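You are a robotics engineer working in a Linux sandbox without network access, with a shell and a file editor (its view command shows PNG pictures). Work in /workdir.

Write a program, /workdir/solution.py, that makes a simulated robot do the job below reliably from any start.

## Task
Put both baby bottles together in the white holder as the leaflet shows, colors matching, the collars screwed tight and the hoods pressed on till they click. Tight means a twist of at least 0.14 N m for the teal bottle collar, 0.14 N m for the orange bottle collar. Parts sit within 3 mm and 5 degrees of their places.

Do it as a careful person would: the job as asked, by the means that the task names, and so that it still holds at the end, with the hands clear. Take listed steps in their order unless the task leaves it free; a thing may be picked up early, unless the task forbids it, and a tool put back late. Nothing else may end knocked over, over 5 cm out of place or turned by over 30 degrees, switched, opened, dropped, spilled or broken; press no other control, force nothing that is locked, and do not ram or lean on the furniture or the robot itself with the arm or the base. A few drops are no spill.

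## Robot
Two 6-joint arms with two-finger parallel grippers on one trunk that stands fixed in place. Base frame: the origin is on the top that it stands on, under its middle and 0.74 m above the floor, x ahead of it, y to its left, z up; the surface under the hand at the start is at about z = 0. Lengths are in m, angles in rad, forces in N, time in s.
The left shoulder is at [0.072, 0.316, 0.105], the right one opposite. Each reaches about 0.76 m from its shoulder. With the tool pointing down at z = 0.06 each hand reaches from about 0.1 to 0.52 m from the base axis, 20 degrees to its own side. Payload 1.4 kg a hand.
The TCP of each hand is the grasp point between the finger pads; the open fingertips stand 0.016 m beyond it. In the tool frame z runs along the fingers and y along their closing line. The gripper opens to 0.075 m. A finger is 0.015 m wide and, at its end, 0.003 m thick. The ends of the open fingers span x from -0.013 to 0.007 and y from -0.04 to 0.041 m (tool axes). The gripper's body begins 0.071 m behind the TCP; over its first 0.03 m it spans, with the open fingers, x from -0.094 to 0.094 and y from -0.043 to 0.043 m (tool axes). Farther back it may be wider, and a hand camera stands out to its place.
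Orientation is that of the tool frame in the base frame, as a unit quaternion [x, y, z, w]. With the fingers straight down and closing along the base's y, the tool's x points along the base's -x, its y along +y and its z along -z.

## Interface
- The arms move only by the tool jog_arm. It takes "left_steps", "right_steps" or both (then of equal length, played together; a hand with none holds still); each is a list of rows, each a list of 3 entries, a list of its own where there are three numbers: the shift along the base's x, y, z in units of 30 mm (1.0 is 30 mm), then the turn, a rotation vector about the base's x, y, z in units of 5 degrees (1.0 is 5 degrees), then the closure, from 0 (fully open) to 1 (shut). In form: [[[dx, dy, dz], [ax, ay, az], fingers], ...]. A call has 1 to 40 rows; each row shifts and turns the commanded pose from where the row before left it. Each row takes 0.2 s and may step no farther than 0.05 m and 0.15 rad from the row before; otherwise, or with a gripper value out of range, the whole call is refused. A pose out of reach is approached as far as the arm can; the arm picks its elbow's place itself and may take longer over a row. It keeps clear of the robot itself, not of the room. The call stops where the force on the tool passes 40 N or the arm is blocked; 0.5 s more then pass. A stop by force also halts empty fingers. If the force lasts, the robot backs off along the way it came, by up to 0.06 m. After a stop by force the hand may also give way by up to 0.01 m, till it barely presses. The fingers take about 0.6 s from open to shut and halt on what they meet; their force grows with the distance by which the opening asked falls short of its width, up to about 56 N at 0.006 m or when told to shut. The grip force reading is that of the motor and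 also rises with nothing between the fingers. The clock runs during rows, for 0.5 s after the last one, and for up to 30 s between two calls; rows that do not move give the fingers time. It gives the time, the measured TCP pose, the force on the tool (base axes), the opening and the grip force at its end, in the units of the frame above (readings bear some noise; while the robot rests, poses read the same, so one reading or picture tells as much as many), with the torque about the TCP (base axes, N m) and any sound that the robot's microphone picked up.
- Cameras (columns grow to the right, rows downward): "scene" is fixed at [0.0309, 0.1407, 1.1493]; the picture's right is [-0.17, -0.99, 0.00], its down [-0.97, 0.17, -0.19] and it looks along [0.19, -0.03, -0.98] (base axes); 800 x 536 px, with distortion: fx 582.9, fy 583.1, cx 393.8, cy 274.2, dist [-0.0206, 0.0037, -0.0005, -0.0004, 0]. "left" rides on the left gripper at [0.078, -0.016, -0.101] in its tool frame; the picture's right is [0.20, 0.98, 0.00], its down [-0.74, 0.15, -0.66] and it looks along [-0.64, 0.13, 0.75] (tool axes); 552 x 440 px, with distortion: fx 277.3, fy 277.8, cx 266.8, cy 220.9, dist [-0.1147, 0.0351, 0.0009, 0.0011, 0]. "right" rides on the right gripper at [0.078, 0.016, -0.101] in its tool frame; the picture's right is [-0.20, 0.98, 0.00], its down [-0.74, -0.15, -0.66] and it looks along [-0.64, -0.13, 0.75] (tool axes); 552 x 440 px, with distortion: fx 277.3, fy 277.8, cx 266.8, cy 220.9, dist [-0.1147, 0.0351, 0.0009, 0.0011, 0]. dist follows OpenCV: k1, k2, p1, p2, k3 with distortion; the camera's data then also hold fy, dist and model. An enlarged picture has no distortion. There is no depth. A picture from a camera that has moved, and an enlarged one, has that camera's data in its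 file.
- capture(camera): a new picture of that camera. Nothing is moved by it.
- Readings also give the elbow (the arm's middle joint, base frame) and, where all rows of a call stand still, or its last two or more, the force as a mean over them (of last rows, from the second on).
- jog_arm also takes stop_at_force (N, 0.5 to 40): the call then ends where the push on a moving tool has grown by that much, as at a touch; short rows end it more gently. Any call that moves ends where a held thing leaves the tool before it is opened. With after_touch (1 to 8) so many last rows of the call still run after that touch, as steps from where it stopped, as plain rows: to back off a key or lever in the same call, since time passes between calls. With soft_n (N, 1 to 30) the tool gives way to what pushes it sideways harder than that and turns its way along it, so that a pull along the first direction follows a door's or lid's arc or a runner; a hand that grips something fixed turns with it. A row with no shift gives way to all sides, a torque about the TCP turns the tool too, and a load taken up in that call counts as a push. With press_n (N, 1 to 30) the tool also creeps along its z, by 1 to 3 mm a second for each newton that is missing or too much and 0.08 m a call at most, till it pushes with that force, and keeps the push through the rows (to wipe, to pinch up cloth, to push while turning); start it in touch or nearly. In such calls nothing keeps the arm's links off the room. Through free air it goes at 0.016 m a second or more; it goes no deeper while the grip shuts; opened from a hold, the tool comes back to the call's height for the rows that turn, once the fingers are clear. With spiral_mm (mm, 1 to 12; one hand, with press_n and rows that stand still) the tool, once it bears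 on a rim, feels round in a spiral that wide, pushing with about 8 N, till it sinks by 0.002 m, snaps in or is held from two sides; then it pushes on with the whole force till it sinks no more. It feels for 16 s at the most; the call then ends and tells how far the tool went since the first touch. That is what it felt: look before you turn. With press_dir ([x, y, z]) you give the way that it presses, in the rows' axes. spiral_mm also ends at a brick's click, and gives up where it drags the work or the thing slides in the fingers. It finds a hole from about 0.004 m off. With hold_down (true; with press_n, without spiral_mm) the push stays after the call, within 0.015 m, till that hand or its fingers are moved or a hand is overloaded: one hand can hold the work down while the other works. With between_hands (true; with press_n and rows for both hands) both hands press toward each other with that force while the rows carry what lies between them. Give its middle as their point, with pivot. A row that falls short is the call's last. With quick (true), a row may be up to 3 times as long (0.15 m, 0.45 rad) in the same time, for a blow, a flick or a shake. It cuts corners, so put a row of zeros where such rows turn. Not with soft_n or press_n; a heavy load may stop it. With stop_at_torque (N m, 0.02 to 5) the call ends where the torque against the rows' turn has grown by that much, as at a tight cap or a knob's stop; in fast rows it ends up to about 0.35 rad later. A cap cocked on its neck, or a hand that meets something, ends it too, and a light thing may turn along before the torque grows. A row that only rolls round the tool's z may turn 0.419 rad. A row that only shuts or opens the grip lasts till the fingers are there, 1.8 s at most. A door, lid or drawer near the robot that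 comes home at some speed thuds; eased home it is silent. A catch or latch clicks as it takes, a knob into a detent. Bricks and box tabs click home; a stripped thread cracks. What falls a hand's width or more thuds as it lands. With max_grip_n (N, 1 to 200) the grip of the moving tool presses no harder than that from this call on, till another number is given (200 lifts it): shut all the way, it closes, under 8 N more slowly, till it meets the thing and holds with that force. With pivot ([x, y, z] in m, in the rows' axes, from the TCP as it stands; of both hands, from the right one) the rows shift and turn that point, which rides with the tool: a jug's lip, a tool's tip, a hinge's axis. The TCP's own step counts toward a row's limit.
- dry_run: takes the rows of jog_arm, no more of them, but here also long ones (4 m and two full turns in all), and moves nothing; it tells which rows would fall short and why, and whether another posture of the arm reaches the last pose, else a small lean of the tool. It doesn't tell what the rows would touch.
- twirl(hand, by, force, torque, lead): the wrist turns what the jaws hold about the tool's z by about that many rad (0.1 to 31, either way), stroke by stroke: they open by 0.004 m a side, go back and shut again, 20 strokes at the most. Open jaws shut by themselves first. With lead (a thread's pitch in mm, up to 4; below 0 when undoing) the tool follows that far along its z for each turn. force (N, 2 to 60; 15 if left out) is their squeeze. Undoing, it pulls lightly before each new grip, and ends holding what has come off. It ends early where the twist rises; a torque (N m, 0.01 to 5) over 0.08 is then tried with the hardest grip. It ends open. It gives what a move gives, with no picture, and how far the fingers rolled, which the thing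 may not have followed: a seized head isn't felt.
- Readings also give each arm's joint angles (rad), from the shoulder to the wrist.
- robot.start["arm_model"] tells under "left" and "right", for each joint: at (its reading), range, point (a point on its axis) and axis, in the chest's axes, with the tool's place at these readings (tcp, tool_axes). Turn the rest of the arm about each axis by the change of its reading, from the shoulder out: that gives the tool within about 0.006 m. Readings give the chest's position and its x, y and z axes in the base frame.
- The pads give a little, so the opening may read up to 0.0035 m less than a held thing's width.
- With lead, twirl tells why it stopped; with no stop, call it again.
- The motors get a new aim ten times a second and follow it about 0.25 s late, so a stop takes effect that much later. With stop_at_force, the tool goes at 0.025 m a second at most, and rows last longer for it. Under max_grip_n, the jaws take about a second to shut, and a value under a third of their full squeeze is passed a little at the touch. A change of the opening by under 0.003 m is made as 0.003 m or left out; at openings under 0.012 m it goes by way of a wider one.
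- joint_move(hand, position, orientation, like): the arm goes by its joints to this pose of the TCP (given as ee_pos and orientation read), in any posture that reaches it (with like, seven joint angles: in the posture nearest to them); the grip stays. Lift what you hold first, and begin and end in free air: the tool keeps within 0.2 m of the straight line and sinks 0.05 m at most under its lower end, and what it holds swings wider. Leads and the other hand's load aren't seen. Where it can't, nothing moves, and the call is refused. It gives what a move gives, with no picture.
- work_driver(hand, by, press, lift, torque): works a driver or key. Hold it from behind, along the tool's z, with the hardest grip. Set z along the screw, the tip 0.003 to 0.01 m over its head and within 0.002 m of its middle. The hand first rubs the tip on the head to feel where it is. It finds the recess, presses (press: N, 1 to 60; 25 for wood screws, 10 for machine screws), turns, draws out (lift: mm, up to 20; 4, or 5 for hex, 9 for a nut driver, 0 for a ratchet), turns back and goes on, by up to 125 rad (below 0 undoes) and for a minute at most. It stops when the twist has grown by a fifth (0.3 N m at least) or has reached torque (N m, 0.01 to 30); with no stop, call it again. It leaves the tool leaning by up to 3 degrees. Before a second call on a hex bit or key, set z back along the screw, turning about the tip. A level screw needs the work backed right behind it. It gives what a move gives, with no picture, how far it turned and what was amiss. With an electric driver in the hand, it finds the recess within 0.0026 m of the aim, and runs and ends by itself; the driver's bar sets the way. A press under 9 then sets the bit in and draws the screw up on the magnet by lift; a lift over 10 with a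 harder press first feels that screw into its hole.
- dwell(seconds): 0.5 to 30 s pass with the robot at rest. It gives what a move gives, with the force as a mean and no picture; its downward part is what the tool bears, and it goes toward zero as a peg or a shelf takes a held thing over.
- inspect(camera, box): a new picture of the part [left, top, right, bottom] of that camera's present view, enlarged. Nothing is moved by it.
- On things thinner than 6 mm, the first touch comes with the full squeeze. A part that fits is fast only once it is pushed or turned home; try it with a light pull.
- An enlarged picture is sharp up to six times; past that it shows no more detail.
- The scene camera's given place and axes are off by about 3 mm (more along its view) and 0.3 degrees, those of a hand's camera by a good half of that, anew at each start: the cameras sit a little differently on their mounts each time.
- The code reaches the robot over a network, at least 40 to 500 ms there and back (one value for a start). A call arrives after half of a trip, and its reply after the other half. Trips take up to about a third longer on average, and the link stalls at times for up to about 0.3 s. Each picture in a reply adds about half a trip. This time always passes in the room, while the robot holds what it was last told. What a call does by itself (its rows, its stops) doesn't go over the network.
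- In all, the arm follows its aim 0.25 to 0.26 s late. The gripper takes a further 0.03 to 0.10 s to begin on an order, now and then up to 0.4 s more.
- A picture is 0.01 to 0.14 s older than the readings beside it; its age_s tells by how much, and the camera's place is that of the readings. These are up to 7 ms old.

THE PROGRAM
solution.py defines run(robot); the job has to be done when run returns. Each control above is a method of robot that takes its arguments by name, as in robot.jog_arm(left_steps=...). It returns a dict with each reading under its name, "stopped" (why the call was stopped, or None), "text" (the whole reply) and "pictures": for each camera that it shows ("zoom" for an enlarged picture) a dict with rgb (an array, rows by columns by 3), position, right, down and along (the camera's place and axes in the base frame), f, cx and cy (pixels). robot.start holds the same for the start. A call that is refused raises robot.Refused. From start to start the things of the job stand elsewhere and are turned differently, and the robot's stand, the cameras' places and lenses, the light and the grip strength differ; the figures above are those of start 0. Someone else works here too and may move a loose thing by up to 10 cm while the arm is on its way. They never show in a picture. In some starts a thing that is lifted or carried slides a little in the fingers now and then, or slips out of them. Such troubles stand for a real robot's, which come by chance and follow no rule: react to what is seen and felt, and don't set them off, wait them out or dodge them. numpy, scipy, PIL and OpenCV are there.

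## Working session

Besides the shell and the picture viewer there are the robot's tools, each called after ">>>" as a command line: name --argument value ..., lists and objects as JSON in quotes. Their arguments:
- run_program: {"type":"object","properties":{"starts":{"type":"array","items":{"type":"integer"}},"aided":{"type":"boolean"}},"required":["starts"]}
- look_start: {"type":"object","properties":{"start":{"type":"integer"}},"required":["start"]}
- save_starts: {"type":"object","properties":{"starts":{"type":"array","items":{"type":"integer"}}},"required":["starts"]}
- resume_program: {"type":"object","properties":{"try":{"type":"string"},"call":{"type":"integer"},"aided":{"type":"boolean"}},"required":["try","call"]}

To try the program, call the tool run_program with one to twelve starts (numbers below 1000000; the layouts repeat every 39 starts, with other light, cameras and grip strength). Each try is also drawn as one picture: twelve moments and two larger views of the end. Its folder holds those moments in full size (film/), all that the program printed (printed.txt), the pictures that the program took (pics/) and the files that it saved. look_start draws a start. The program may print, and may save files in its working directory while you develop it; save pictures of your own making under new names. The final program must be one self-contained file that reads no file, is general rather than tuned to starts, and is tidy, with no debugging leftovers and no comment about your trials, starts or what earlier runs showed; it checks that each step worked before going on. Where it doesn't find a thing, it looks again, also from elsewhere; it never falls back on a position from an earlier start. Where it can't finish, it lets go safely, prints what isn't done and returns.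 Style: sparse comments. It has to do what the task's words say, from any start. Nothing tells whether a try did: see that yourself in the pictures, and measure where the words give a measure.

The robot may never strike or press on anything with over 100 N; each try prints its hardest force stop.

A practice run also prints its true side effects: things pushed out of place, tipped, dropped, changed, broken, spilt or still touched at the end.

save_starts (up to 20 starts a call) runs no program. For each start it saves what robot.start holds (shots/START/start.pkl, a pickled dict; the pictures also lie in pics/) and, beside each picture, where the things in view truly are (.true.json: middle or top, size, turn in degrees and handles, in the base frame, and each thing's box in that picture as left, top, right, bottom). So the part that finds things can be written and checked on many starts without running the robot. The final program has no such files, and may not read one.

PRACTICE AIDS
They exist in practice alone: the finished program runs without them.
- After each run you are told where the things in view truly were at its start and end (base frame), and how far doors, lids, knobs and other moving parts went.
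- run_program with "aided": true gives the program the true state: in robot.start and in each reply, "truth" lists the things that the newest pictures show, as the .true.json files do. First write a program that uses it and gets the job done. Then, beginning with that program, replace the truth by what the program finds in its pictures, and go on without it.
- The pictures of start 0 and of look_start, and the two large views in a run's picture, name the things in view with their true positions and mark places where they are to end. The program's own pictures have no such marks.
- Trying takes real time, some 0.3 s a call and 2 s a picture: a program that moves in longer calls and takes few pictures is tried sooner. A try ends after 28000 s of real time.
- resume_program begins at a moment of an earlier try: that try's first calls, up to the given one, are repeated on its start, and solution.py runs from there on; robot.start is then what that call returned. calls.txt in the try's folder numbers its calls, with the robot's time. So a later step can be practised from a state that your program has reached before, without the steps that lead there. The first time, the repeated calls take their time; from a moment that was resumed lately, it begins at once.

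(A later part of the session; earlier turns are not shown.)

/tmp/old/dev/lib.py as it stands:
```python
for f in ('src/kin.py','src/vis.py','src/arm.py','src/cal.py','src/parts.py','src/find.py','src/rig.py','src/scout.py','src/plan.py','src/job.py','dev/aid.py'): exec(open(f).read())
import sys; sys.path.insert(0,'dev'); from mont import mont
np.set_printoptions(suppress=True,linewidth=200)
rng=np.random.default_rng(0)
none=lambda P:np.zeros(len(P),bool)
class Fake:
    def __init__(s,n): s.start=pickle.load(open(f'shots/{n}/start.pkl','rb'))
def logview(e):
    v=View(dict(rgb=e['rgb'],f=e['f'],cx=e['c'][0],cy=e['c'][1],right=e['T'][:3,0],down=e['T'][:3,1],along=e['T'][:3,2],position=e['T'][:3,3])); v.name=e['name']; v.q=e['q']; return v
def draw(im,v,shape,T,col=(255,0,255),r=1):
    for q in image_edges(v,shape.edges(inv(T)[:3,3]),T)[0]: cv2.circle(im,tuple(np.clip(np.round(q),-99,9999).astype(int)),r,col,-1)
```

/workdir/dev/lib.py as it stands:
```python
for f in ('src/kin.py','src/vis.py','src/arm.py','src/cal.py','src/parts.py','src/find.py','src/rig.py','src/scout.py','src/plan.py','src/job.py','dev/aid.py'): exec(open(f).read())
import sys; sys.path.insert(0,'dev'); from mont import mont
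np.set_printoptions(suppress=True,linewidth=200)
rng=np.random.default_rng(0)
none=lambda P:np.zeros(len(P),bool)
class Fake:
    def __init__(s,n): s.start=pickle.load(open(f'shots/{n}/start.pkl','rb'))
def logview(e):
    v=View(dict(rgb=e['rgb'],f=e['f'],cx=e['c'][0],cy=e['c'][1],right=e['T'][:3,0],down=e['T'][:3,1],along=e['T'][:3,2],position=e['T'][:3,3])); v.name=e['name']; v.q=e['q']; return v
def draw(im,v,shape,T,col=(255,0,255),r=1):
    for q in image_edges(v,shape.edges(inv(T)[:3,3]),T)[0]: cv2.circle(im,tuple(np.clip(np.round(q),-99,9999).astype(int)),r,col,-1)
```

>>> run_program --starts '[177,178,180,181,182,183,184,185,186,187]'

```text
start 177: the program ran to its end; ended at 1167 s after 647 calls; force stops 0; side effects: none; picture: runs/052_start177/film.png
truly, at the start (base frame, m): bottle holder middle [0.28, -0.264, 0.016], turned -149.0 degrees; tall baby bottle middle [0.103, 0.092, 0.07], turned -5.0 degrees; long vent tube middle [0.422, 0.027, 0.015], turned 81.0 degrees; wide teat middle [0.384, 0.257, 0.019], turned 11.0 degrees; short baby bottle middle [0.173, -0.079, 0.045], turned -136.0 degrees; short vent tube middle [0.153, 0.205, 0.013], turned 89.0 degrees; wide teat middle [0.304, -0.007, 0.019], turned 27.0 degrees; teal bottle collar middle [0.382, -0.462, 0.01], turned 58.0 degrees; teal bottle hood middle [0.383, -0.595, 0.024], turned -148.0 degrees; orange bottle collar middle [0.203, -0.419, 0.01], turned -99.0 degrees; orange bottle hood middle [0.138, -0.538, 0.024], turned -5.0 degrees; blue button rim middle [0.245, -0.74, 0.012], turned -90.0 degrees; pink button rim middle [0.315, -0.74, 0.012], turned -90.0 degrees; drying stand middle [0.41, 0.035, 0.023], turned -90.0 degrees; purple button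 rim middle [0.245, -0.81, 0.012], turned -90.0 degrees; red button rim middle [0.315, -0.81, 0.012], turned -90.0 degrees
truly, at the end (base frame, m): bottle holder middle [0.28, -0.264, 0.016], turned -149.0 degrees; tall baby bottle middle [0.326, -0.239, 0.076], turned 48.0 degrees; long vent tube middle [0.326, -0.238, 0.087], turned -173.0 degrees; short baby bottle middle [0.234, -0.292, 0.051], turned 8.0 degrees; short vent tube middle [0.234, -0.292, 0.062], turned -123.0 degrees; teal bottle collar middle [0.326, -0.239, 0.145], turned -169.0 degrees; teal bottle hood middle [0.326, -0.239, 0.17], turned -38.0 degrees; orange bottle hood middle [0.234, -0.292, 0.12], turned 117.0 degrees; blue button rim middle [0.245, -0.74, 0.012], turned -90.0 degrees; pink button rim middle [0.315, -0.74, 0.012], turned -90.0 degrees
Trouble: the orange hood is not where it was
Both bottles are together.

start 178: the program ran to its end; ended at 4609 s after 1932 calls; force stops 0; side effects: none; picture: runs/052_start178/film.png
truly, at the start (base frame, m): bottle holder middle [0.294, 0.228, 0.016], turned -85.0 degrees; tall baby bottle middle [0.275, 0.563, 0.07], turned -145.0 degrees; long vent tube middle [0.184, 0.299, 0.013], turned 175.0 degrees; wide teat middle [0.299, 0.392, 0.019], turned 143.0 degrees; short baby bottle middle [0.176, 0.545, 0.045], turned 117.0 degrees; short vent tube middle [0.379, 0.525, 0.017], turned 20.0 degrees; wide teat middle [0.413, 0.193, 0.019], turned -131.0 degrees; teal bottle collar middle [0.141, -0.072, 0.01], turned -163.0 degrees; teal bottle hood middle [0.488, -0.051, 0.024], turned 100.0 degrees; orange bottle collar middle [0.242, 0.033, 0.01], turned 81.0 degrees; orange bottle hood middle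 [0.15, 0.042, 0.024], turned -6.0 degrees; pink button rim middle [0.315, -0.34, 0.012], turned -90.0 degrees; orange button rim middle [0.385, -0.41, 0.012], turned -90.0 degrees; red button rim middle [0.315, -0.41, 0.012], turned -90.0 degrees; leaflet middle [0.581, 0.244, 0.133], turned -87.0 degrees; drying stand middle [0.41, 0.435, 0.023], turned -90.0 degrees
truly, at the end (base frame, m): bottle holder middle [0.294, 0.228, 0.016], turned -85.0 degrees; tall baby bottle middle [0.289, 0.28, 0.076], turned 115.0 degrees; long vent tube middle [0.184, 0.299, 0.013], turned 175.0 degrees; wide teat middle [0.299, 0.392, 0.019], turned 143.0 degrees; short baby bottle middle [0.176, 0.545, 0.045], turned 117.0 degrees; short vent tube middle [0.379, 0.525, 0.017], turned 20.0 degrees; wide teat middle [0.413, 0.193, 0.019], turned -131.0 degrees; teal bottle collar middle [0.141, -0.072, 0.01], turned -163.0 degrees; teal bottle hood middle [0.488, -0.051, 0.024], turned 100.0 degrees; orange bottle collar middle [0.242, 0.033, 0.01], turned 81.0 degrees; orange bottle hood middle [0.15, 0.042, 0.024], turned -6.0 degrees; red button rim middle [0.315, -0.41, 0.012], turned -90.0 degrees; blue button rim middle [0.245, -0.34, 0.012], turned -90.0 degrees; pink button rim middle [0.315, -0.34, 0.012], turned -90.0 degrees; drying stand middle [0.41, 0.435, 0.023], turned -90.0 degrees; orange button rim middle [0.385, -0.41, 0.012], turned -90.0 degrees
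Trouble: no way to get the short bottle to its place
Trouble: no way to get the short bottle to its place
Trouble: no way to get the short bottle to its place
Trouble: no way to get the short bottle to its place
Trouble: no way to get the short bottle to its place
Trouble: no way to get the short bottle to its place
Trouble: no way to get the short bottle to its place
Trouble: no way to get the short bottle to its place
Trouble: no way to get the short bottle to its place
Trouble: no way to get the short bottle to its place
Trouble: no way to get the short bottle to its place
Trouble: no way to get the short bottle to its place
Trouble: no way to get the short bottle to its place
Trouble: no way to get the short bottle to its place
Trouble: no way to get the short bottle to its place
Trouble: no way to get the short bottle to its place
Trouble: no way to get the short bottle to its place
Trouble: no way to get the short bottle to its place
Trouble: no way to get the short bottle to its place
Trouble: no way to get the short bottle to its place
Not done: the short bottle is not on the orange side; the short vent is not on the orange side; the teat is not on the orange side; the orange collar is not on the orange side; the orange hood is not on the orange side; the tall vent is not on the teal side; the teat is not on the teal side; the teal collar is not on the teal side; the teal hood is not on the teal side

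start 180: the program ran to its end; ended at 1111 s after 665 calls; force stops 0; side effects: none; picture: runs/052_start180/film.png
truly, at the start (base frame, m): bottle holder middle [0.206, -0.022, 0.016], turned -42.0 degrees; tall baby bottle middle [0.324, 0.416, 0.07], turned 160.0 degrees; long vent tube middle [0.255, 0.317, 0.013], turned -110.0 degrees; wide teat middle [0.589, 0.312, 0.019], turned 74.0 degrees; short baby bottle middle [0.324, 0.528, 0.045], turned -168.0 degrees; short vent tube middle [0.205, 0.16, 0.013], turned 154.0 degrees; wide teat middle [0.294, 0.172, 0.019], turned 10.0 degrees; teal bottle collar middle [0.399, -0.163, 0.01], turned -179.0 degrees; teal bottle hood middle [0.407, -0.34, 0.024], turned -140.0 degrees; orange bottle collar middle [0.268, -0.343, 0.01], turned -60.0 degrees; orange bottle hood middle [0.374, -0.038, 0.024], turned 159.0 degrees; pink button rim middle [0.315, -0.49, 0.012], turned -90.0 degrees; blue button rim middle [0.245, -0.49, 0.012], turned -90.0 degrees; orange button rim middle [0.385, -0.56, 0.012], turned -90.0 degrees; red button rim middle [0.315, -0.56, 0.012], turned -90.0 degrees; drying stand middle [0.41, 0.285, 0.023], turned -90.0 degrees
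truly, at the end (base frame, m): bottle holder middle [0.206, -0.022, 0.016], turned -43.0 degrees; tall baby bottle middle [0.166, 0.014, 0.076], turned -33.0 degrees; long vent tube middle [0.166, 0.013, 0.087], turned -66.0 degrees; short baby bottle middle [0.243, -0.057, 0.051], turned 62.0 degrees; short vent tube middle [0.243, -0.057, 0.062], turned -69.0 degrees; teal bottle collar middle [0.166, 0.014, 0.145], turned 54.0 degrees; teal bottle hood middle [0.166, 0.014, 0.17], turned -11.0 degrees; orange bottle collar middle [0.243, -0.057, 0.095], turned -80.0 degrees; orange bottle hood middle [0.243, -0.057, 0.12], turned -163.0 degrees; blue button rim middle [0.245, -0.49, 0.012], turned -90.0 degrees; pink button rim middle [0.315, -0.49, 0.012], turned -90.0 degrees; purple button rim middle [0.245, -0.56, 0.012], turned -90.0 degrees; red button rim middle [0.315, -0.56, 0.012], turned -90.0 degrees; orange button rim middle [0.385, -0.56, 0.012], turned -90.0 degrees; yellow button rim middle [0.245, -0.63, 0.012], turned -90.0 degrees; teal button rim middle [0.315, -0.63, 0.012], turned -90.0 degrees
Trouble: the orange collar slipped out
Both bottles are together.

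start 181: the program ran to its end; ended at 1018 s after 577 calls; force stops 0; side effects: none; picture: runs/052_start181/film.png
truly, at the start (base frame, m): bottle holder middle [0.36, 0.067, 0.016], turned 170.0 degrees; tall baby bottle middle [0.529, 0.364, 0.07], turned 90.0 degrees; long vent tube middle [0.342, 0.255, 0.013], turned 174.0 degrees; wide teat middle [0.232, 0.387, 0.019], turned -75.0 degrees; short baby bottle middle [0.275, 0.219, 0.045], turned -168.0 degrees; short vent tube middle [0.172, 0.256, 0.013], turned 26.0 degrees; wide teat middle [0.443, 0.487, 0.019], turned -65.0 degrees; teal bottle collar middle [0.288, -0.291, 0.01], turned 57.0 degrees; teal bottle hood middle [0.106, -0.042, 0.024], turned 89.0 degrees; orange bottle collar middle [0.442, -0.053, 0.01], turned 5.0 degrees; orange bottle hood middle [0.357, -0.076, 0.024], turned 34.0 degrees; pink button rim middle [0.315, -0.49, 0.012], turned -90.0 degrees; blue button rim middle [0.245, -0.49, 0.012], turned -90.0 degrees; orange button rim middle [0.385, -0.56, 0.012], turned -90.0 degrees; red button rim middle [0.315, -0.56, 0.012], turned -90.0 degrees; purple button rim middle [0.245, -0.56, 0.012], turned -90.0 degrees
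truly, at the end (base frame, m): bottle holder middle [0.36, 0.068, 0.016], turned 170.0 degrees; tall baby bottle middle [0.411, 0.058, 0.076], turned -74.0 degrees; long vent tube middle [0.411, 0.057, 0.087], turned -98.0 degrees; short baby bottle middle [0.308, 0.079, 0.051], turned 58.0 degrees; teal bottle collar middle [0.411, 0.058, 0.145], turned 44.0 degrees; teal bottle hood middle [0.411, 0.058, 0.17], turned -13.0 degrees; orange bottle collar middle [0.308, 0.079, 0.095], turned -110.0 degrees; orange bottle hood middle [0.308, 0.079, 0.12], turned 4.0 degrees; blue button rim middle [0.245, -0.49, 0.012], turned -90.0 degrees; pink button rim middle [0.315, -0.49, 0.012], turned -90.0 degrees; red button rim middle [0.315, -0.56, 0.012], turned -90.0 degrees; orange button rim middle [0.385, -0.56, 0.012], turned -90.0 degrees; drying stand middle [0.41, 0.285, 0.023], turned -90.0 degrees; green button rim middle [0.385, -0.63, 0.012], turned -90.0 degrees
Both bottles are together.

start 182: the program ran to its end; ended at 955 s after 540 calls; force stops 0; side effects: none; picture: runs/052_start182/film.png
truly, at the start (base frame, m): bottle holder middle [0.315, 0.16, 0.016], turned 88.0 degrees; tall baby bottle middle [0.191, 0.308, 0.07], turned 163.0 degrees; long vent tube middle [0.421, 0.667, 0.013], turned 37.0 degrees; wide teat middle [0.178, 0.58, 0.019], turned -178.0 degrees; short baby bottle middle [0.267, 0.419, 0.045], turned 122.0 degrees; short vent tube middle [0.457, 0.23, 0.013], turned 10.0 degrees; wide teat middle [0.182, 0.196, 0.019], turned -123.0 degrees; teal bottle collar middle [0.166, 0.004, 0.01], turned 1.0 degrees; teal bottle hood middle [0.144, -0.185, 0.024], turned -52.0 degrees; orange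 bottle collar middle [0.249, -0.07, 0.01], turned 85.0 degrees; orange bottle hood middle [0.416, -0.029, 0.024], turned -7.0 degrees; pink button rim middle [0.315, -0.34, 0.012], turned -90.0 degrees; orange button rim middle [0.385, -0.41, 0.012], turned -90.0 degrees; red button rim middle [0.315, -0.41, 0.012], turned -90.0 degrees; drying stand middle [0.41, 0.435, 0.023], turned -90.0 degrees; blue button rim middle [0.245, -0.34, 0.012], turned -90.0 degrees
truly, at the end (base frame, m): bottle holder middle [0.315, 0.16, 0.016], turned 88.0 degrees; tall baby bottle middle [0.312, 0.108, 0.076], turned 174.0 degrees; long vent tube middle [0.313, 0.109, 0.087], turned 177.0 degrees; short baby bottle middle [0.318, 0.214, 0.051], turned -177.0 degrees; short vent tube middle [0.317, 0.215, 0.062], turned 99.0 degrees; teal bottle collar middle [0.312, 0.108, 0.145], turned 164.0 degrees; teal bottle hood middle [0.312, 0.108, 0.17], turned 38.0 degrees; orange bottle collar middle [0.318, 0.214, 0.095], turned 126.0 degrees; orange bottle hood middle [0.318, 0.214, 0.12], turned 44.0 degrees; yellow button rim middle [0.245, -0.48, 0.012], turned -90.0 degrees; purple button rim middle [0.245, -0.41, 0.012], turned -90.0 degrees; teal button rim middle [0.315, -0.48, 0.012], turned -90.0 degrees; red button rim middle [0.315, -0.41, 0.012], turned -90.0 degrees; blue button rim middle [0.245, -0.34, 0.012], turned -90.0 degrees; pink button rim middle [0.315, -0.34, 0.012], turned -90.0 degrees; green button rim middle [0.385, -0.48, 0.012], turned -90.0 degrees
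Both bottles are together.

start 183: the program ran to its end; ended at 930 s after 619 calls; force stops 0; side effects: none; picture: runs/052_start183/film.png
truly, at the start (base frame, m): bottle holder middle [0.136, 0.083, 0.016], turned -77.0 degrees; tall baby bottle middle [0.289, 0.491, 0.07], turned 75.0 degrees; long vent tube middle [0.45, 0.232, 0.016], turned 180.0 degrees; wide teat middle [0.442, 0.035, 0.019], turned -142.0 degrees; short baby bottle middle [0.335, 0.048, 0.045], turned 21.0 degrees; short vent tube middle [0.292, 0.394, 0.013], turned -11.0 degrees; wide teat middle [0.446, -0.04, 0.019], turned 170.0 degrees; teal bottle collar middle [0.41, -0.207, 0.01], turned 16.0 degrees; teal bottle hood middle [0.364, -0.096, 0.024], turned 76.0 degrees; orange bottle collar middle [0.255, -0.037, 0.01], turned -4.0 degrees; orange bottle hood middle [0.239, -0.326, 0.024], turned 101.0 degrees; drying stand middle [0.447, 0.37, 0.023], turned -91.0 degrees; pink button rim middle [0.315, -0.44, 0.012], turned -90.0 degrees; blue button rim middle [0.245, -0.44, 0.012], turned -90.0 degrees; orange button rim middle [0.385, -0.51, 0.012], turned -90.0 degrees; red button rim middle [0.315, -0.51, 0.012], turned -90.0 degrees
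truly, at the end (base frame, m): bottle holder middle [0.136, 0.083, 0.016], turned -78.0 degrees; tall baby bottle middle [0.125, 0.132, 0.076], turned 65.0 degrees; long vent tube middle [0.125, 0.132, 0.087], turned 132.0 degrees; wide teat middle [0.124, 0.132, 0.168], turned 7.0 degrees; short baby bottle middle [0.149, 0.031, 0.051], turned 160.0 degrees; wide teat middle [0.149, 0.031, 0.118], turned -27.0 degrees; teal bottle collar middle [0.125, 0.132, 0.145], turned -165.0 degrees; teal bottle hood middle [0.125, 0.132, 0.17], turned 65.0 degrees; orange bottle collar middle [0.149, 0.031, 0.095], turned 136.0 degrees; orange bottle hood middle [0.149, 0.031, 0.12], turned -127.0 degrees; blue button rim middle [0.245, -0.44, 0.012], turned -90.0 degrees; purple button rim middle [0.245, -0.51, 0.012], turned -90.0 degrees; pink button rim middle [0.315, -0.44, 0.012], turned -90.0 degrees; red button rim middle [0.315, -0.51, 0.012], turned -90.0 degrees; yellow button rim middle [0.245, -0.58, 0.012], turned -90.0 degrees; teal button rim middle [0.315, -0.58, 0.012], turned -90.0 degrees
Trouble: the teat is not where it was
Both bottles are together.

start 184: the program ran to its end; ended at 1046 s after 602 calls; force stops 0; side effects: none; picture: runs/052_start184/film.png
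truly, at the start (base frame, m): bottle holder middle [0.29, 0.075, 0.016], turned -90.0 degrees; tall baby bottle middle [0.595, 0.354, 0.07], turned 23.0 degrees; long vent tube middle [0.333, 0.24, 0.017], turned 106.0 degrees; wide teat middle [0.195, 0.386, 0.019], turned -129.0 degrees; short baby bottle middle [0.101, 0.12, 0.045], turned -66.0 degrees; short vent tube middle [0.186, 0.271, 0.013], turned -140.0 degrees; wide teat middle [0.484, 0.353, 0.019], turned -166.0 degrees; teal bottle collar middle [0.239, -0.202, 0.01], turned 3.0 degrees; teal bottle hood middle [0.429, 0.065, 0.024], turned -9.0 degrees; orange bottle collar middle [0.249, -0.328, 0.01], turned -49.0 degrees; orange bottle hood middle [0.129, -0.059, 0.024], turned -87.0 degrees; drying stand middle [0.41, 0.285, 0.023], turned -90.0 degrees; pink button rim middle [0.315, -0.49, 0.012], turned -90.0 degrees; orange button rim middle [0.385, -0.56, 0.012], turned -90.0 degrees; leaflet middle [0.604, 0.05, 0.133], turned -90.0 degrees
truly, at the end (base frame, m): bottle holder middle [0.291, 0.074, 0.016], turned -90.0 degrees; tall baby bottle middle [0.291, 0.128, 0.076], turned 85.0 degrees; long vent tube middle [0.291, 0.128, 0.087], turned 136.0 degrees; short baby bottle middle [0.291, 0.021, 0.051], turned -67.0 degrees; short vent tube middle [0.292, 0.02, 0.062], turned -140.0 degrees; teal bottle collar middle [0.291, 0.128, 0.145], turned 115.0 degrees; teal bottle hood middle [0.291, 0.128, 0.17], turned -40.0 degrees; orange bottle collar middle [0.291, 0.021, 0.095], turned 144.0 degrees; orange bottle hood middle [0.291, 0.021, 0.12], turned 170.0 degrees; orange button rim middle [0.385, -0.56, 0.012], turned -90.0 degrees; green button rim middle [0.385, -0.63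, 0.012], turned -90.0 degrees; drying stand middle [0.41, 0.285, 0.023], turned -90.0 degrees
Both bottles are together.

start 185: the program ran to its end; ended at 1206 s after 645 calls; force stops 0; side effects: none; picture: runs/052_start185/film.png
truly, at the start (base frame, m): bottle holder middle [0.295, 0.0, 0.016], turned -90.0 degrees; tall baby bottle middle [0.515, 0.304, 0.07], turned 81.0 degrees; long vent tube middle [0.307, 0.231, 0.013], turned -25.0 degrees; wide teat middle [0.191, 0.272, 0.019], turned -156.0 degrees; short baby bottle middle [0.2, 0.178, 0.045], turned -98.0 degrees; short vent tube middle [0.445, 0.179, 0.017], turned -97.0 degrees; wide teat middle [0.281, -0.206, 0.019], turned 121.0 degrees; teal bottle collar middle [0.373, -0.19, 0.01], turned -124.0 degrees; teal bottle hood middle [0.43, -0.289, 0.024], turned -23.0 degrees; orange bottle collar middle [0.165, -0.016, 0.01], turned -132.0 degrees; orange bottle hood middle [0.189, -0.346, 0.024], turned 86.0 degrees; drying stand middle [0.41, 0.235, 0.023], turned -90.0 degrees; pink button rim middle [0.315, -0.54, 0.012], turned -90.0 degrees; blue button rim middle [0.245, -0.54, 0.012], turned -90.0 degrees; orange button rim middle [0.385, -0.61, 0.012], turned -90.0 degrees; red button rim middle [0.315, -0.61, 0.012], turned -90.0 degrees
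truly, at the end (base frame, m): bottle holder middle [0.295, 0.0, 0.016], turned -90.0 degrees; tall baby bottle middle [0.297, 0.052, 0.076], turned -82.0 degrees; long vent tube middle [0.297, 0.053, 0.087], turned -27.0 degrees; short baby bottle middle [0.296, -0.051, 0.051], turned -179.0 degrees; short vent tube middle [0.296, -0.051, 0.062], turned 50.0 degrees; teal bottle collar middle [0.297, 0.052, 0.145], turned 74.0 degrees; teal bottle hood middle [0.297, 0.052, 0.17], turned 91.0 degrees; orange bottle collar middle [0.296, -0.051, 0.095], turned 174.0 degrees; orange bottle hood middle [0.296, -0.051, 0.12], turned -136.0 degrees; blue button rim middle [0.245, -0.54, 0.012], turned -90.0 degrees; pink button rim middle [0.315, -0.54, 0.012], turned -90.0 degrees; purple button rim middle [0.245, -0.61, 0.012], turned -90.0 degrees; red button rim middle [0.315, -0.61, 0.012], turned -90.0 degrees; orange button rim middle [0.385, -0.61, 0.012], turned -90.0 degrees; yellow button rim middle [0.245, -0.68, 0.012], turned -90.0 degrees; teal button rim middle [0.315, -0.68, 0.012], turned -90.0 degrees
Trouble: the tall vent slipped out
Both bottles are together.

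start 186: the program ran to its end; ended at 1043 s after 620 calls; force stops 0; side effects: none; picture: runs/052_start186/film.png
truly, at the start (base frame, m): bottle holder middle [0.181, -0.004, 0.016], turned -117.0 degrees; tall baby bottle middle [0.624, 0.281, 0.07], turned -153.0 degrees; long vent tube middle [0.221, 0.433, 0.013], turned 67.0 degrees; wide teat middle [0.364, 0.001, 0.019], turned -78.0 degrees; short baby bottle middle [0.275, 0.208, 0.045], turned 125.0 degrees; short vent tube middle [0.44, 0.049, 0.013], turned 74.0 degrees; wide teat middle [0.156, 0.228, 0.019], turned -64.0 degrees; teal bottle collar middle [0.288, -0.181, 0.01], turned -122.0 degrees; teal bottle hood middle [0.43, -0.209, 0.024], turned 85.0 degrees; orange bottle collar middle [0.39, -0.094, 0.01], turned 117.0 degrees; orange bottle hood middle [0.132, -0.187, 0.024], turned 67.0 degrees; drying stand middle [0.41, 0.235, 0.023], turned -90.0 degrees; orange button rim middle [0.385, -0.61, 0.012], turned -90.0 degrees; leaflet middle [0.608, -0.004, 0.133], turned -90.0 degrees; purple button rim middle [0.245, -0.61, 0.012], turned -90.0 degrees; green button rim middle [0.385, -0.68, 0.012], turned -90.0 degrees
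truly, at the end (base frame, m): bottle holder middle [0.181, -0.004, 0.016], turned -117.0 degrees; tall baby bottle middle [0.206, 0.041, 0.076], turned 145.0 degrees; long vent tube middle [0.205, 0.041, 0.087], turned -90.0 degrees; short baby bottle middle [0.159, -0.051, 0.051], turned -153.0 degrees; short vent tube middle [0.159, -0.051, 0.062], turned -90.0 degrees; teal bottle collar middle [0.206, 0.041, 0.145], turned 130.0 degrees; teal bottle hood middle [0.206, 0.041, 0.17], turned -165.0 degrees; orange bottle collar middle [0.159, -0.051, 0.095], turned -12.0 degrees; orange bottle hood middle [0.159, -0.051, 0.12], turned 127.0 degrees; blue button rim middle [0.245, -0.54, 0.012], turned -90.0 degrees; pink button rim middle [0.315, -0.54, 0.012], turned -90.0 degrees; purple button rim middle [0.245, -0.61, 0.012], turned -90.0 degrees; red button rim middle [0.315, -0.61, 0.012], turned -90.0 degrees; orange button rim middle [0.385, -0.61, 0.012], turned -90.0 degrees; yellow button rim middle [0.245, -0.68, 0.012], turned -90.0 degrees; teal button rim middle [0.315, -0.68, 0.012], turned -90.0 degrees
Both bottles are together.

start 187: the program ran to its end; ended at 1222 s after 657 calls; force stops 0; side effects: none; picture: runs/052_start187/film.png
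truly, at the start (base frame, m): bottle holder middle [0.356, -0.147, 0.016], turned 148.0 degrees; tall baby bottle middle [0.185, -0.029, 0.07], turned -8.0 degrees; long vent tube middle [0.372, 0.148, 0.013], turned -176.0 degrees; short baby bottle middle [0.181, 0.097, 0.045], turned -37.0 degrees; short vent tube middle [0.279, 0.002, 0.013], turned 90.0 degrees; wide teat middle [0.406, 0.39, 0.012], turned -22.0 degrees; teal bottle collar middle [0.321, -0.447, 0.01], turned -27.0 degrees; teal bottle hood middle [0.178, -0.187, 0.024], turned 144.0 degrees; orange bottle collar middle [0.204, -0.358, 0.01], turned 71.0 degrees; orange bottle hood middle [0.309, -0.335, 0.024], turned -82.0 degrees; drying stand middle [0.436, 0.153, 0.023], turned -90.0 degrees; leaflet middle [0.598, -0.158, 0.133], turned -88.0 degrees; pink button rim middle [0.315, -0.64, 0.012], turned -90.0 degrees; blue button rim middle [0.245, -0.64, 0.012], turned -90.0 degrees; orange button rim middle [0.385, -0.71, 0.012], turned -90.0 degrees; red button rim middle [0.315, -0.71, 0.012], turned -90.0 degrees
truly, at the end (base frame, m): bottle holder middle [0.356, -0.148, 0.016], turned 148.0 degrees; tall baby bottle middle [0.398, -0.175, 0.076], turned 66.0 degrees; long vent tube middle [0.398, -0.175, 0.087], turned 149.0 degrees; short baby bottle middle [0.312, -0.12, 0.051], turned -23.0 degrees; teal bottle collar middle [0.398, -0.175, 0.145], turned 67.0 degrees; teal bottle hood middle [0.398, -0.175, 0.17], turned -175.0 degrees; orange bottle collar middle [0.312, -0.12, 0.095], turned -45.0 degrees; orange bottle hood middle [0.312, -0.12, 0.12], turned -122.0 degrees; blue button rim middle [0.245, -0.64, 0.012], turned -90.0 degrees; pink button rim middle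 [0.315, -0.64, 0.012], turned -90.0 degrees; purple button rim middle [0.245, -0.71, 0.012], turned -90.0 degrees; red button rim middle [0.315, -0.71, 0.012], turned -90.0 degrees; orange button rim middle [0.385, -0.71, 0.012], turned -90.0 degrees
Trouble: the teat does not show in the fingers
Both bottles are together.
```

```bash
cd /workdir; cat pv pp; cat dev/rc.py | head -50; ls runs/052_start178/pics/*.png | wc -l; sed -n 60,140p runs/052_start178/calls.txt | tr '\n' ';'
```

```text
#!/usr/bin/env python
# ./pv RUN cols width first last  -> /tmp/m.png of the program's own pictures
import sys, glob, os, cv2, numpy as np
sys.path.insert(0, 'dev'); from mont import mont
run, cols, w, a, b = sys.argv[1], *map(int, sys.argv[2:6])
ims = []
for f in sorted(glob.glob(f"runs/{run}/pics/*.png"), key=lambda f: int(os.path.basename(f).split("_")[0])):
    n = int(os.path.basename(f).split('_')[0])
    if a <= n <= b:
        im = cv2.imread(f); k = w / max(im.shape[:2]); im = cv2.resize(im, None, fx=k, fy=k, interpolation=cv2.INTER_AREA)
        cv2.putText(im, str(n), (3, 14), 0, 0.5, (0, 255, 255), 1); ims.append(im)
mont(ims, '/tmp/m.png', cols)
#!/bin/sh
awk -v a=$2 -v b=$3 '$1>=a && $1<=b' runs/$1/trace.txt | sed 's/True/Y/; s/False/N/' | grep -v -E "^ *[0-9]+ +[0-9]+ +(stroke|plan|survey)" | cut -c1-${4:-140}; echo
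# rebuild the overview chart of a clean run from its pictures: rchart(run, [picture numbers])
exec(open('dev/td8.py').read().split('\nif __name__')[0])
import json,glob
def pic(run,n):
    f=glob.glob(f'runs/{run}/pics/{n:03d}_*.png')[0]; d=json.load(open(f[:-3]+'json')); d['rgb']=cv2.imread(f)[...,::-1].copy(); return View(d)
def rchart(run,ns,balls=np.zeros((0,4))):
    c=None
    for n in ns:
        v=pic(run,n); c=c or Chart('scene',v.T[:3,3]); c.add(v,balls)
    return c
835
60 147.2 s inspect;61 156.4 s jog_arm;62 157.7 s jog_arm;63 159.2 s dwell;64 159.6 s inspect;65 168.2 s jog_arm;66 169.3 s jog_arm;67 170.8 s dwell;68 171.2 s inspect;69 176.8 s jog_arm;70 178.3 s dwell;71 178.7 s inspect;72 183.9 s jog_arm;73 185.4 s dwell;74 185.8 s inspect;75 191.0 s jog_arm;76 192.5 s dwell;77 192.9 s inspect;78 197.6 s jog_arm;79 202.1 s jog_arm;80 203.5 s dwell;81 203.9 s inspect;82 204.6 s inspect;83 205.2 s inspect;84 205.8 s inspect;85 206.6 s capture;86 214.3 s jog_arm;87 217.6 s jog_arm;88 219.2 s dwell;89 219.6 s inspect;90 220.3 s inspect;91 220.8 s inspect;92 221.4 s inspect;93 222.1 s capture;94 242.1 s jog_arm;95 243.3 s jog_arm;96 244.8 s dwell;97 245.2 s inspect;98 245.9 s inspect;99 246.5 s inspect;100 247.2 s inspect;101 247.8 s capture;102 256.0 s jog_arm;103 258.5 s jog_arm;104 260.0 s jog_arm;105 265.0 s jog_arm;106 266.6 s dwell;107 266.9 s inspect;108 270.9 s jog_arm;109 276.2 s jog_arm;110 277.7 s dwell;111 278.1 s inspect;112 278.8 s inspect;113 280.4 s jog_arm;114 282.3 s jog_arm;115 283.4 s jog_arm;116 284.5 s jog_arm;117 285.6 s jog_arm;118 288.1 s jog_arm;119 290.2 s jog_arm;120 291.6 s dwell;121 292.0 s inspect;122 298.1 s jog_arm;123 299.6 s dwell;124 300.0 s inspect;125 300.7 s inspect;126 302.3 s jog_arm;127 304.1 s jog_arm;128 305.6 s dwell;129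 306.0 s inspect;130 306.7 s inspect;131 308.0 s jog_arm;132 309.6 s jog_arm;133 311.3 s jog_arm;134 312.9 s jog_arm;135 314.5 s jog_arm;136 316.1 s dwell;137 316.5 s inspect;138 318.1 s jog_arm;139 320.2 s jog_arm;140 321.8 s dwell;
```

View /workdir/runs/052_start178/film.png

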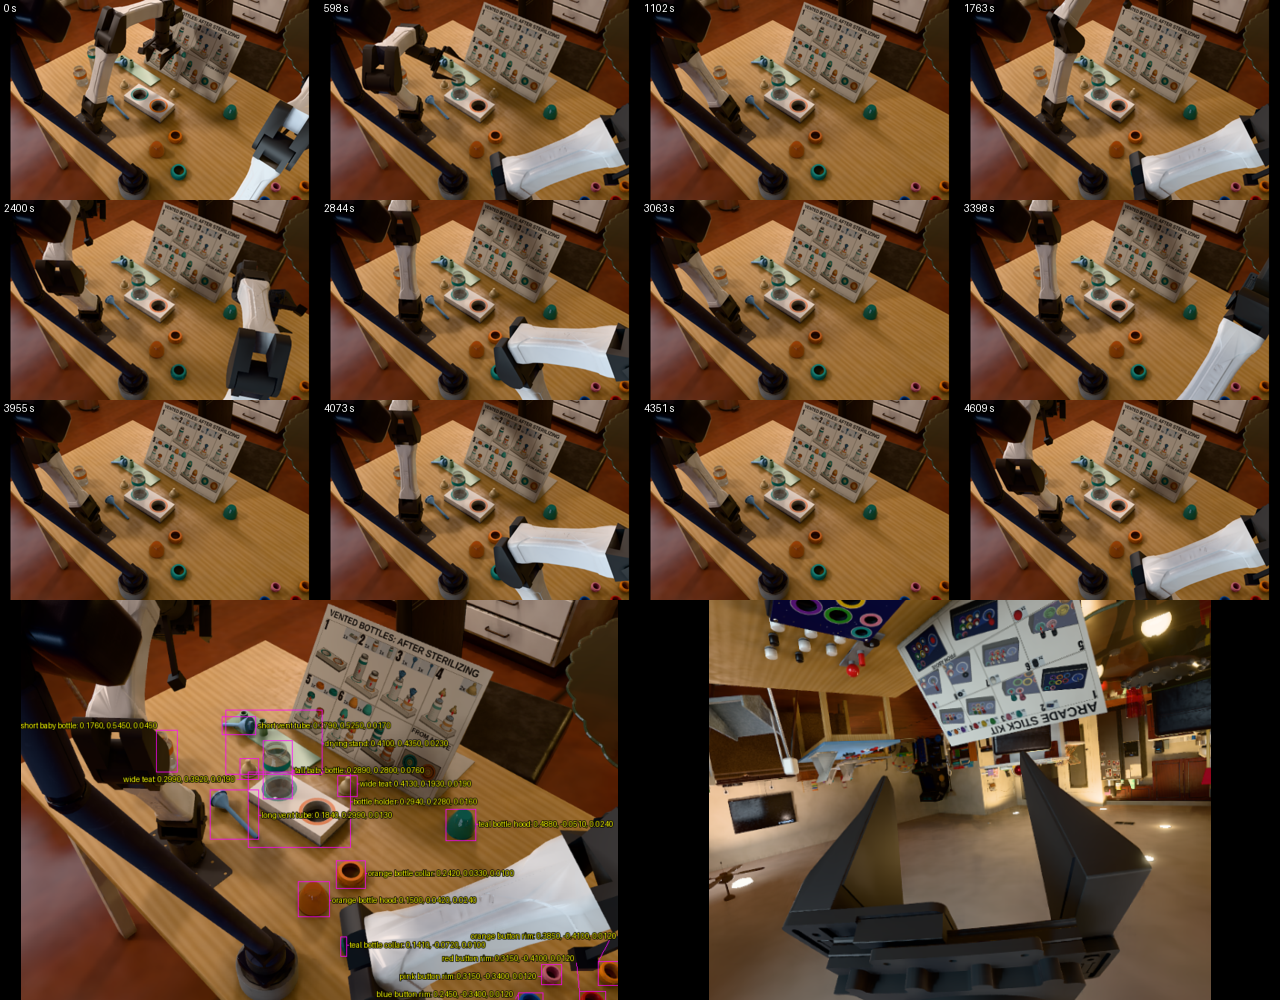

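```bash
cd /workdir && OMP_NUM_THREADS=1 python dev/tp.py 22; echo "Job.PATIENCE = 2" > dev/pat2.py; ./mk dev/log.py dev/pat2.py; ./pv 052_start178 4 400 80 125; ls runs/052_start178/pics/*.png | sed 's/.*\///' | sort -n | sed -n 20,50p | tr '\n' ' '; ls runs | grep -E "start(22|61|100|139|178)$"
```

```text
22 . . vL60(0.70) . . . .~105 .~160 . . 4s
045_zoom.png 049_zoom.png 053_zoom.png 057_zoom.png 061_zoom.png 065_zoom.png 069_zoom.png 074_zoom.png 078_zoom.png 083_zoom.png 088_zoom.png 092_zoom.png 095_zoom.png 099_zoom.png 104_zoom.png 105_zoom.png 106_zoom.png 107_zoom.png 108_scene.png 113_zoom.png 114_zoom.png 115_zoom.png 116_zoom.png 117_scene.png 122_zoom.png 123_zoom.png 124_zoom.png 125_zoom.png 126_scene.png 133_zoom.png 137_zoom.png 032_start100
039_start139
043_start100
052_start178
```

>>> run_program --starts '[178]' --aided true

```text
start 178: the program ran to its end; ended at 382 s after 178 calls; force stops 0; side effects: none; picture: runs/053_start178/film.png
truly, at the start (base frame, m): bottle holder middle [0.294, 0.228, 0.016], turned -85.0 degrees; tall baby bottle middle [0.275, 0.563, 0.07], turned -145.0 degrees; long vent tube middle [0.184, 0.299, 0.013], turned 175.0 degrees; wide teat middle [0.299, 0.392, 0.019], turned 143.0 degrees; short baby bottle middle [0.176, 0.545, 0.045], turned 117.0 degrees; short vent tube middle [0.379, 0.525, 0.017], turned 20.0 degrees; wide teat middle [0.413, 0.193, 0.019], turned -131.0 degrees; teal bottle collar middle [0.141, -0.072, 0.01], turned -163.0 degrees; teal bottle hood middle [0.488, -0.051, 0.024], turned 100.0 degrees; orange bottle collar middle [0.242, 0.033, 0.01], turned 81.0 degrees; orange bottle hood middle [0.15, 0.042, 0.024], turned -6.0 degrees; pink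 button rim middle [0.315, -0.34, 0.012], turned -90.0 degrees; orange button rim middle [0.385, -0.41, 0.012], turned -90.0 degrees; red button rim middle [0.315, -0.41, 0.012], turned -90.0 degrees; leaflet middle [0.581, 0.244, 0.133], turned -87.0 degrees; drying stand middle [0.41, 0.435, 0.023], turned -90.0 degrees
truly, at the end (base frame, m): bottle holder middle [0.294, 0.228, 0.016], turned -85.0 degrees; tall baby bottle middle [0.29, 0.278, 0.076], turned 115.0 degrees; long vent tube middle [0.184, 0.299, 0.013], turned 175.0 degrees; wide teat middle [0.299, 0.392, 0.019], turned 143.0 degrees; short baby bottle middle [0.176, 0.545, 0.045], turned 117.0 degrees; short vent tube middle [0.379, 0.525, 0.017], turned 20.0 degrees; wide teat middle [0.413, 0.193, 0.019], turned -131.0 degrees; teal bottle collar middle [0.141, -0.072, 0.01], turned -163.0 degrees; teal bottle hood middle [0.488, -0.051, 0.024], turned 100.0 degrees; orange bottle collar middle [0.242, 0.033, 0.01], turned 81.0 degrees; orange bottle hood middle [0.15, 0.042, 0.024], turned -6.0 degrees; red button rim middle [0.315, -0.41, 0.012], turned -90.0 degrees; blue button rim middle [0.245, -0.34, 0.012], turned -90.0 degrees; pink button rim middle [0.315, -0.34, 0.012], turned -90.0 degrees; drying stand middle [0.41, 0.435, 0.023], turned -90.0 degrees; orange button rim middle [0.385, -0.41, 0.012], turned -90.0 degrees
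```

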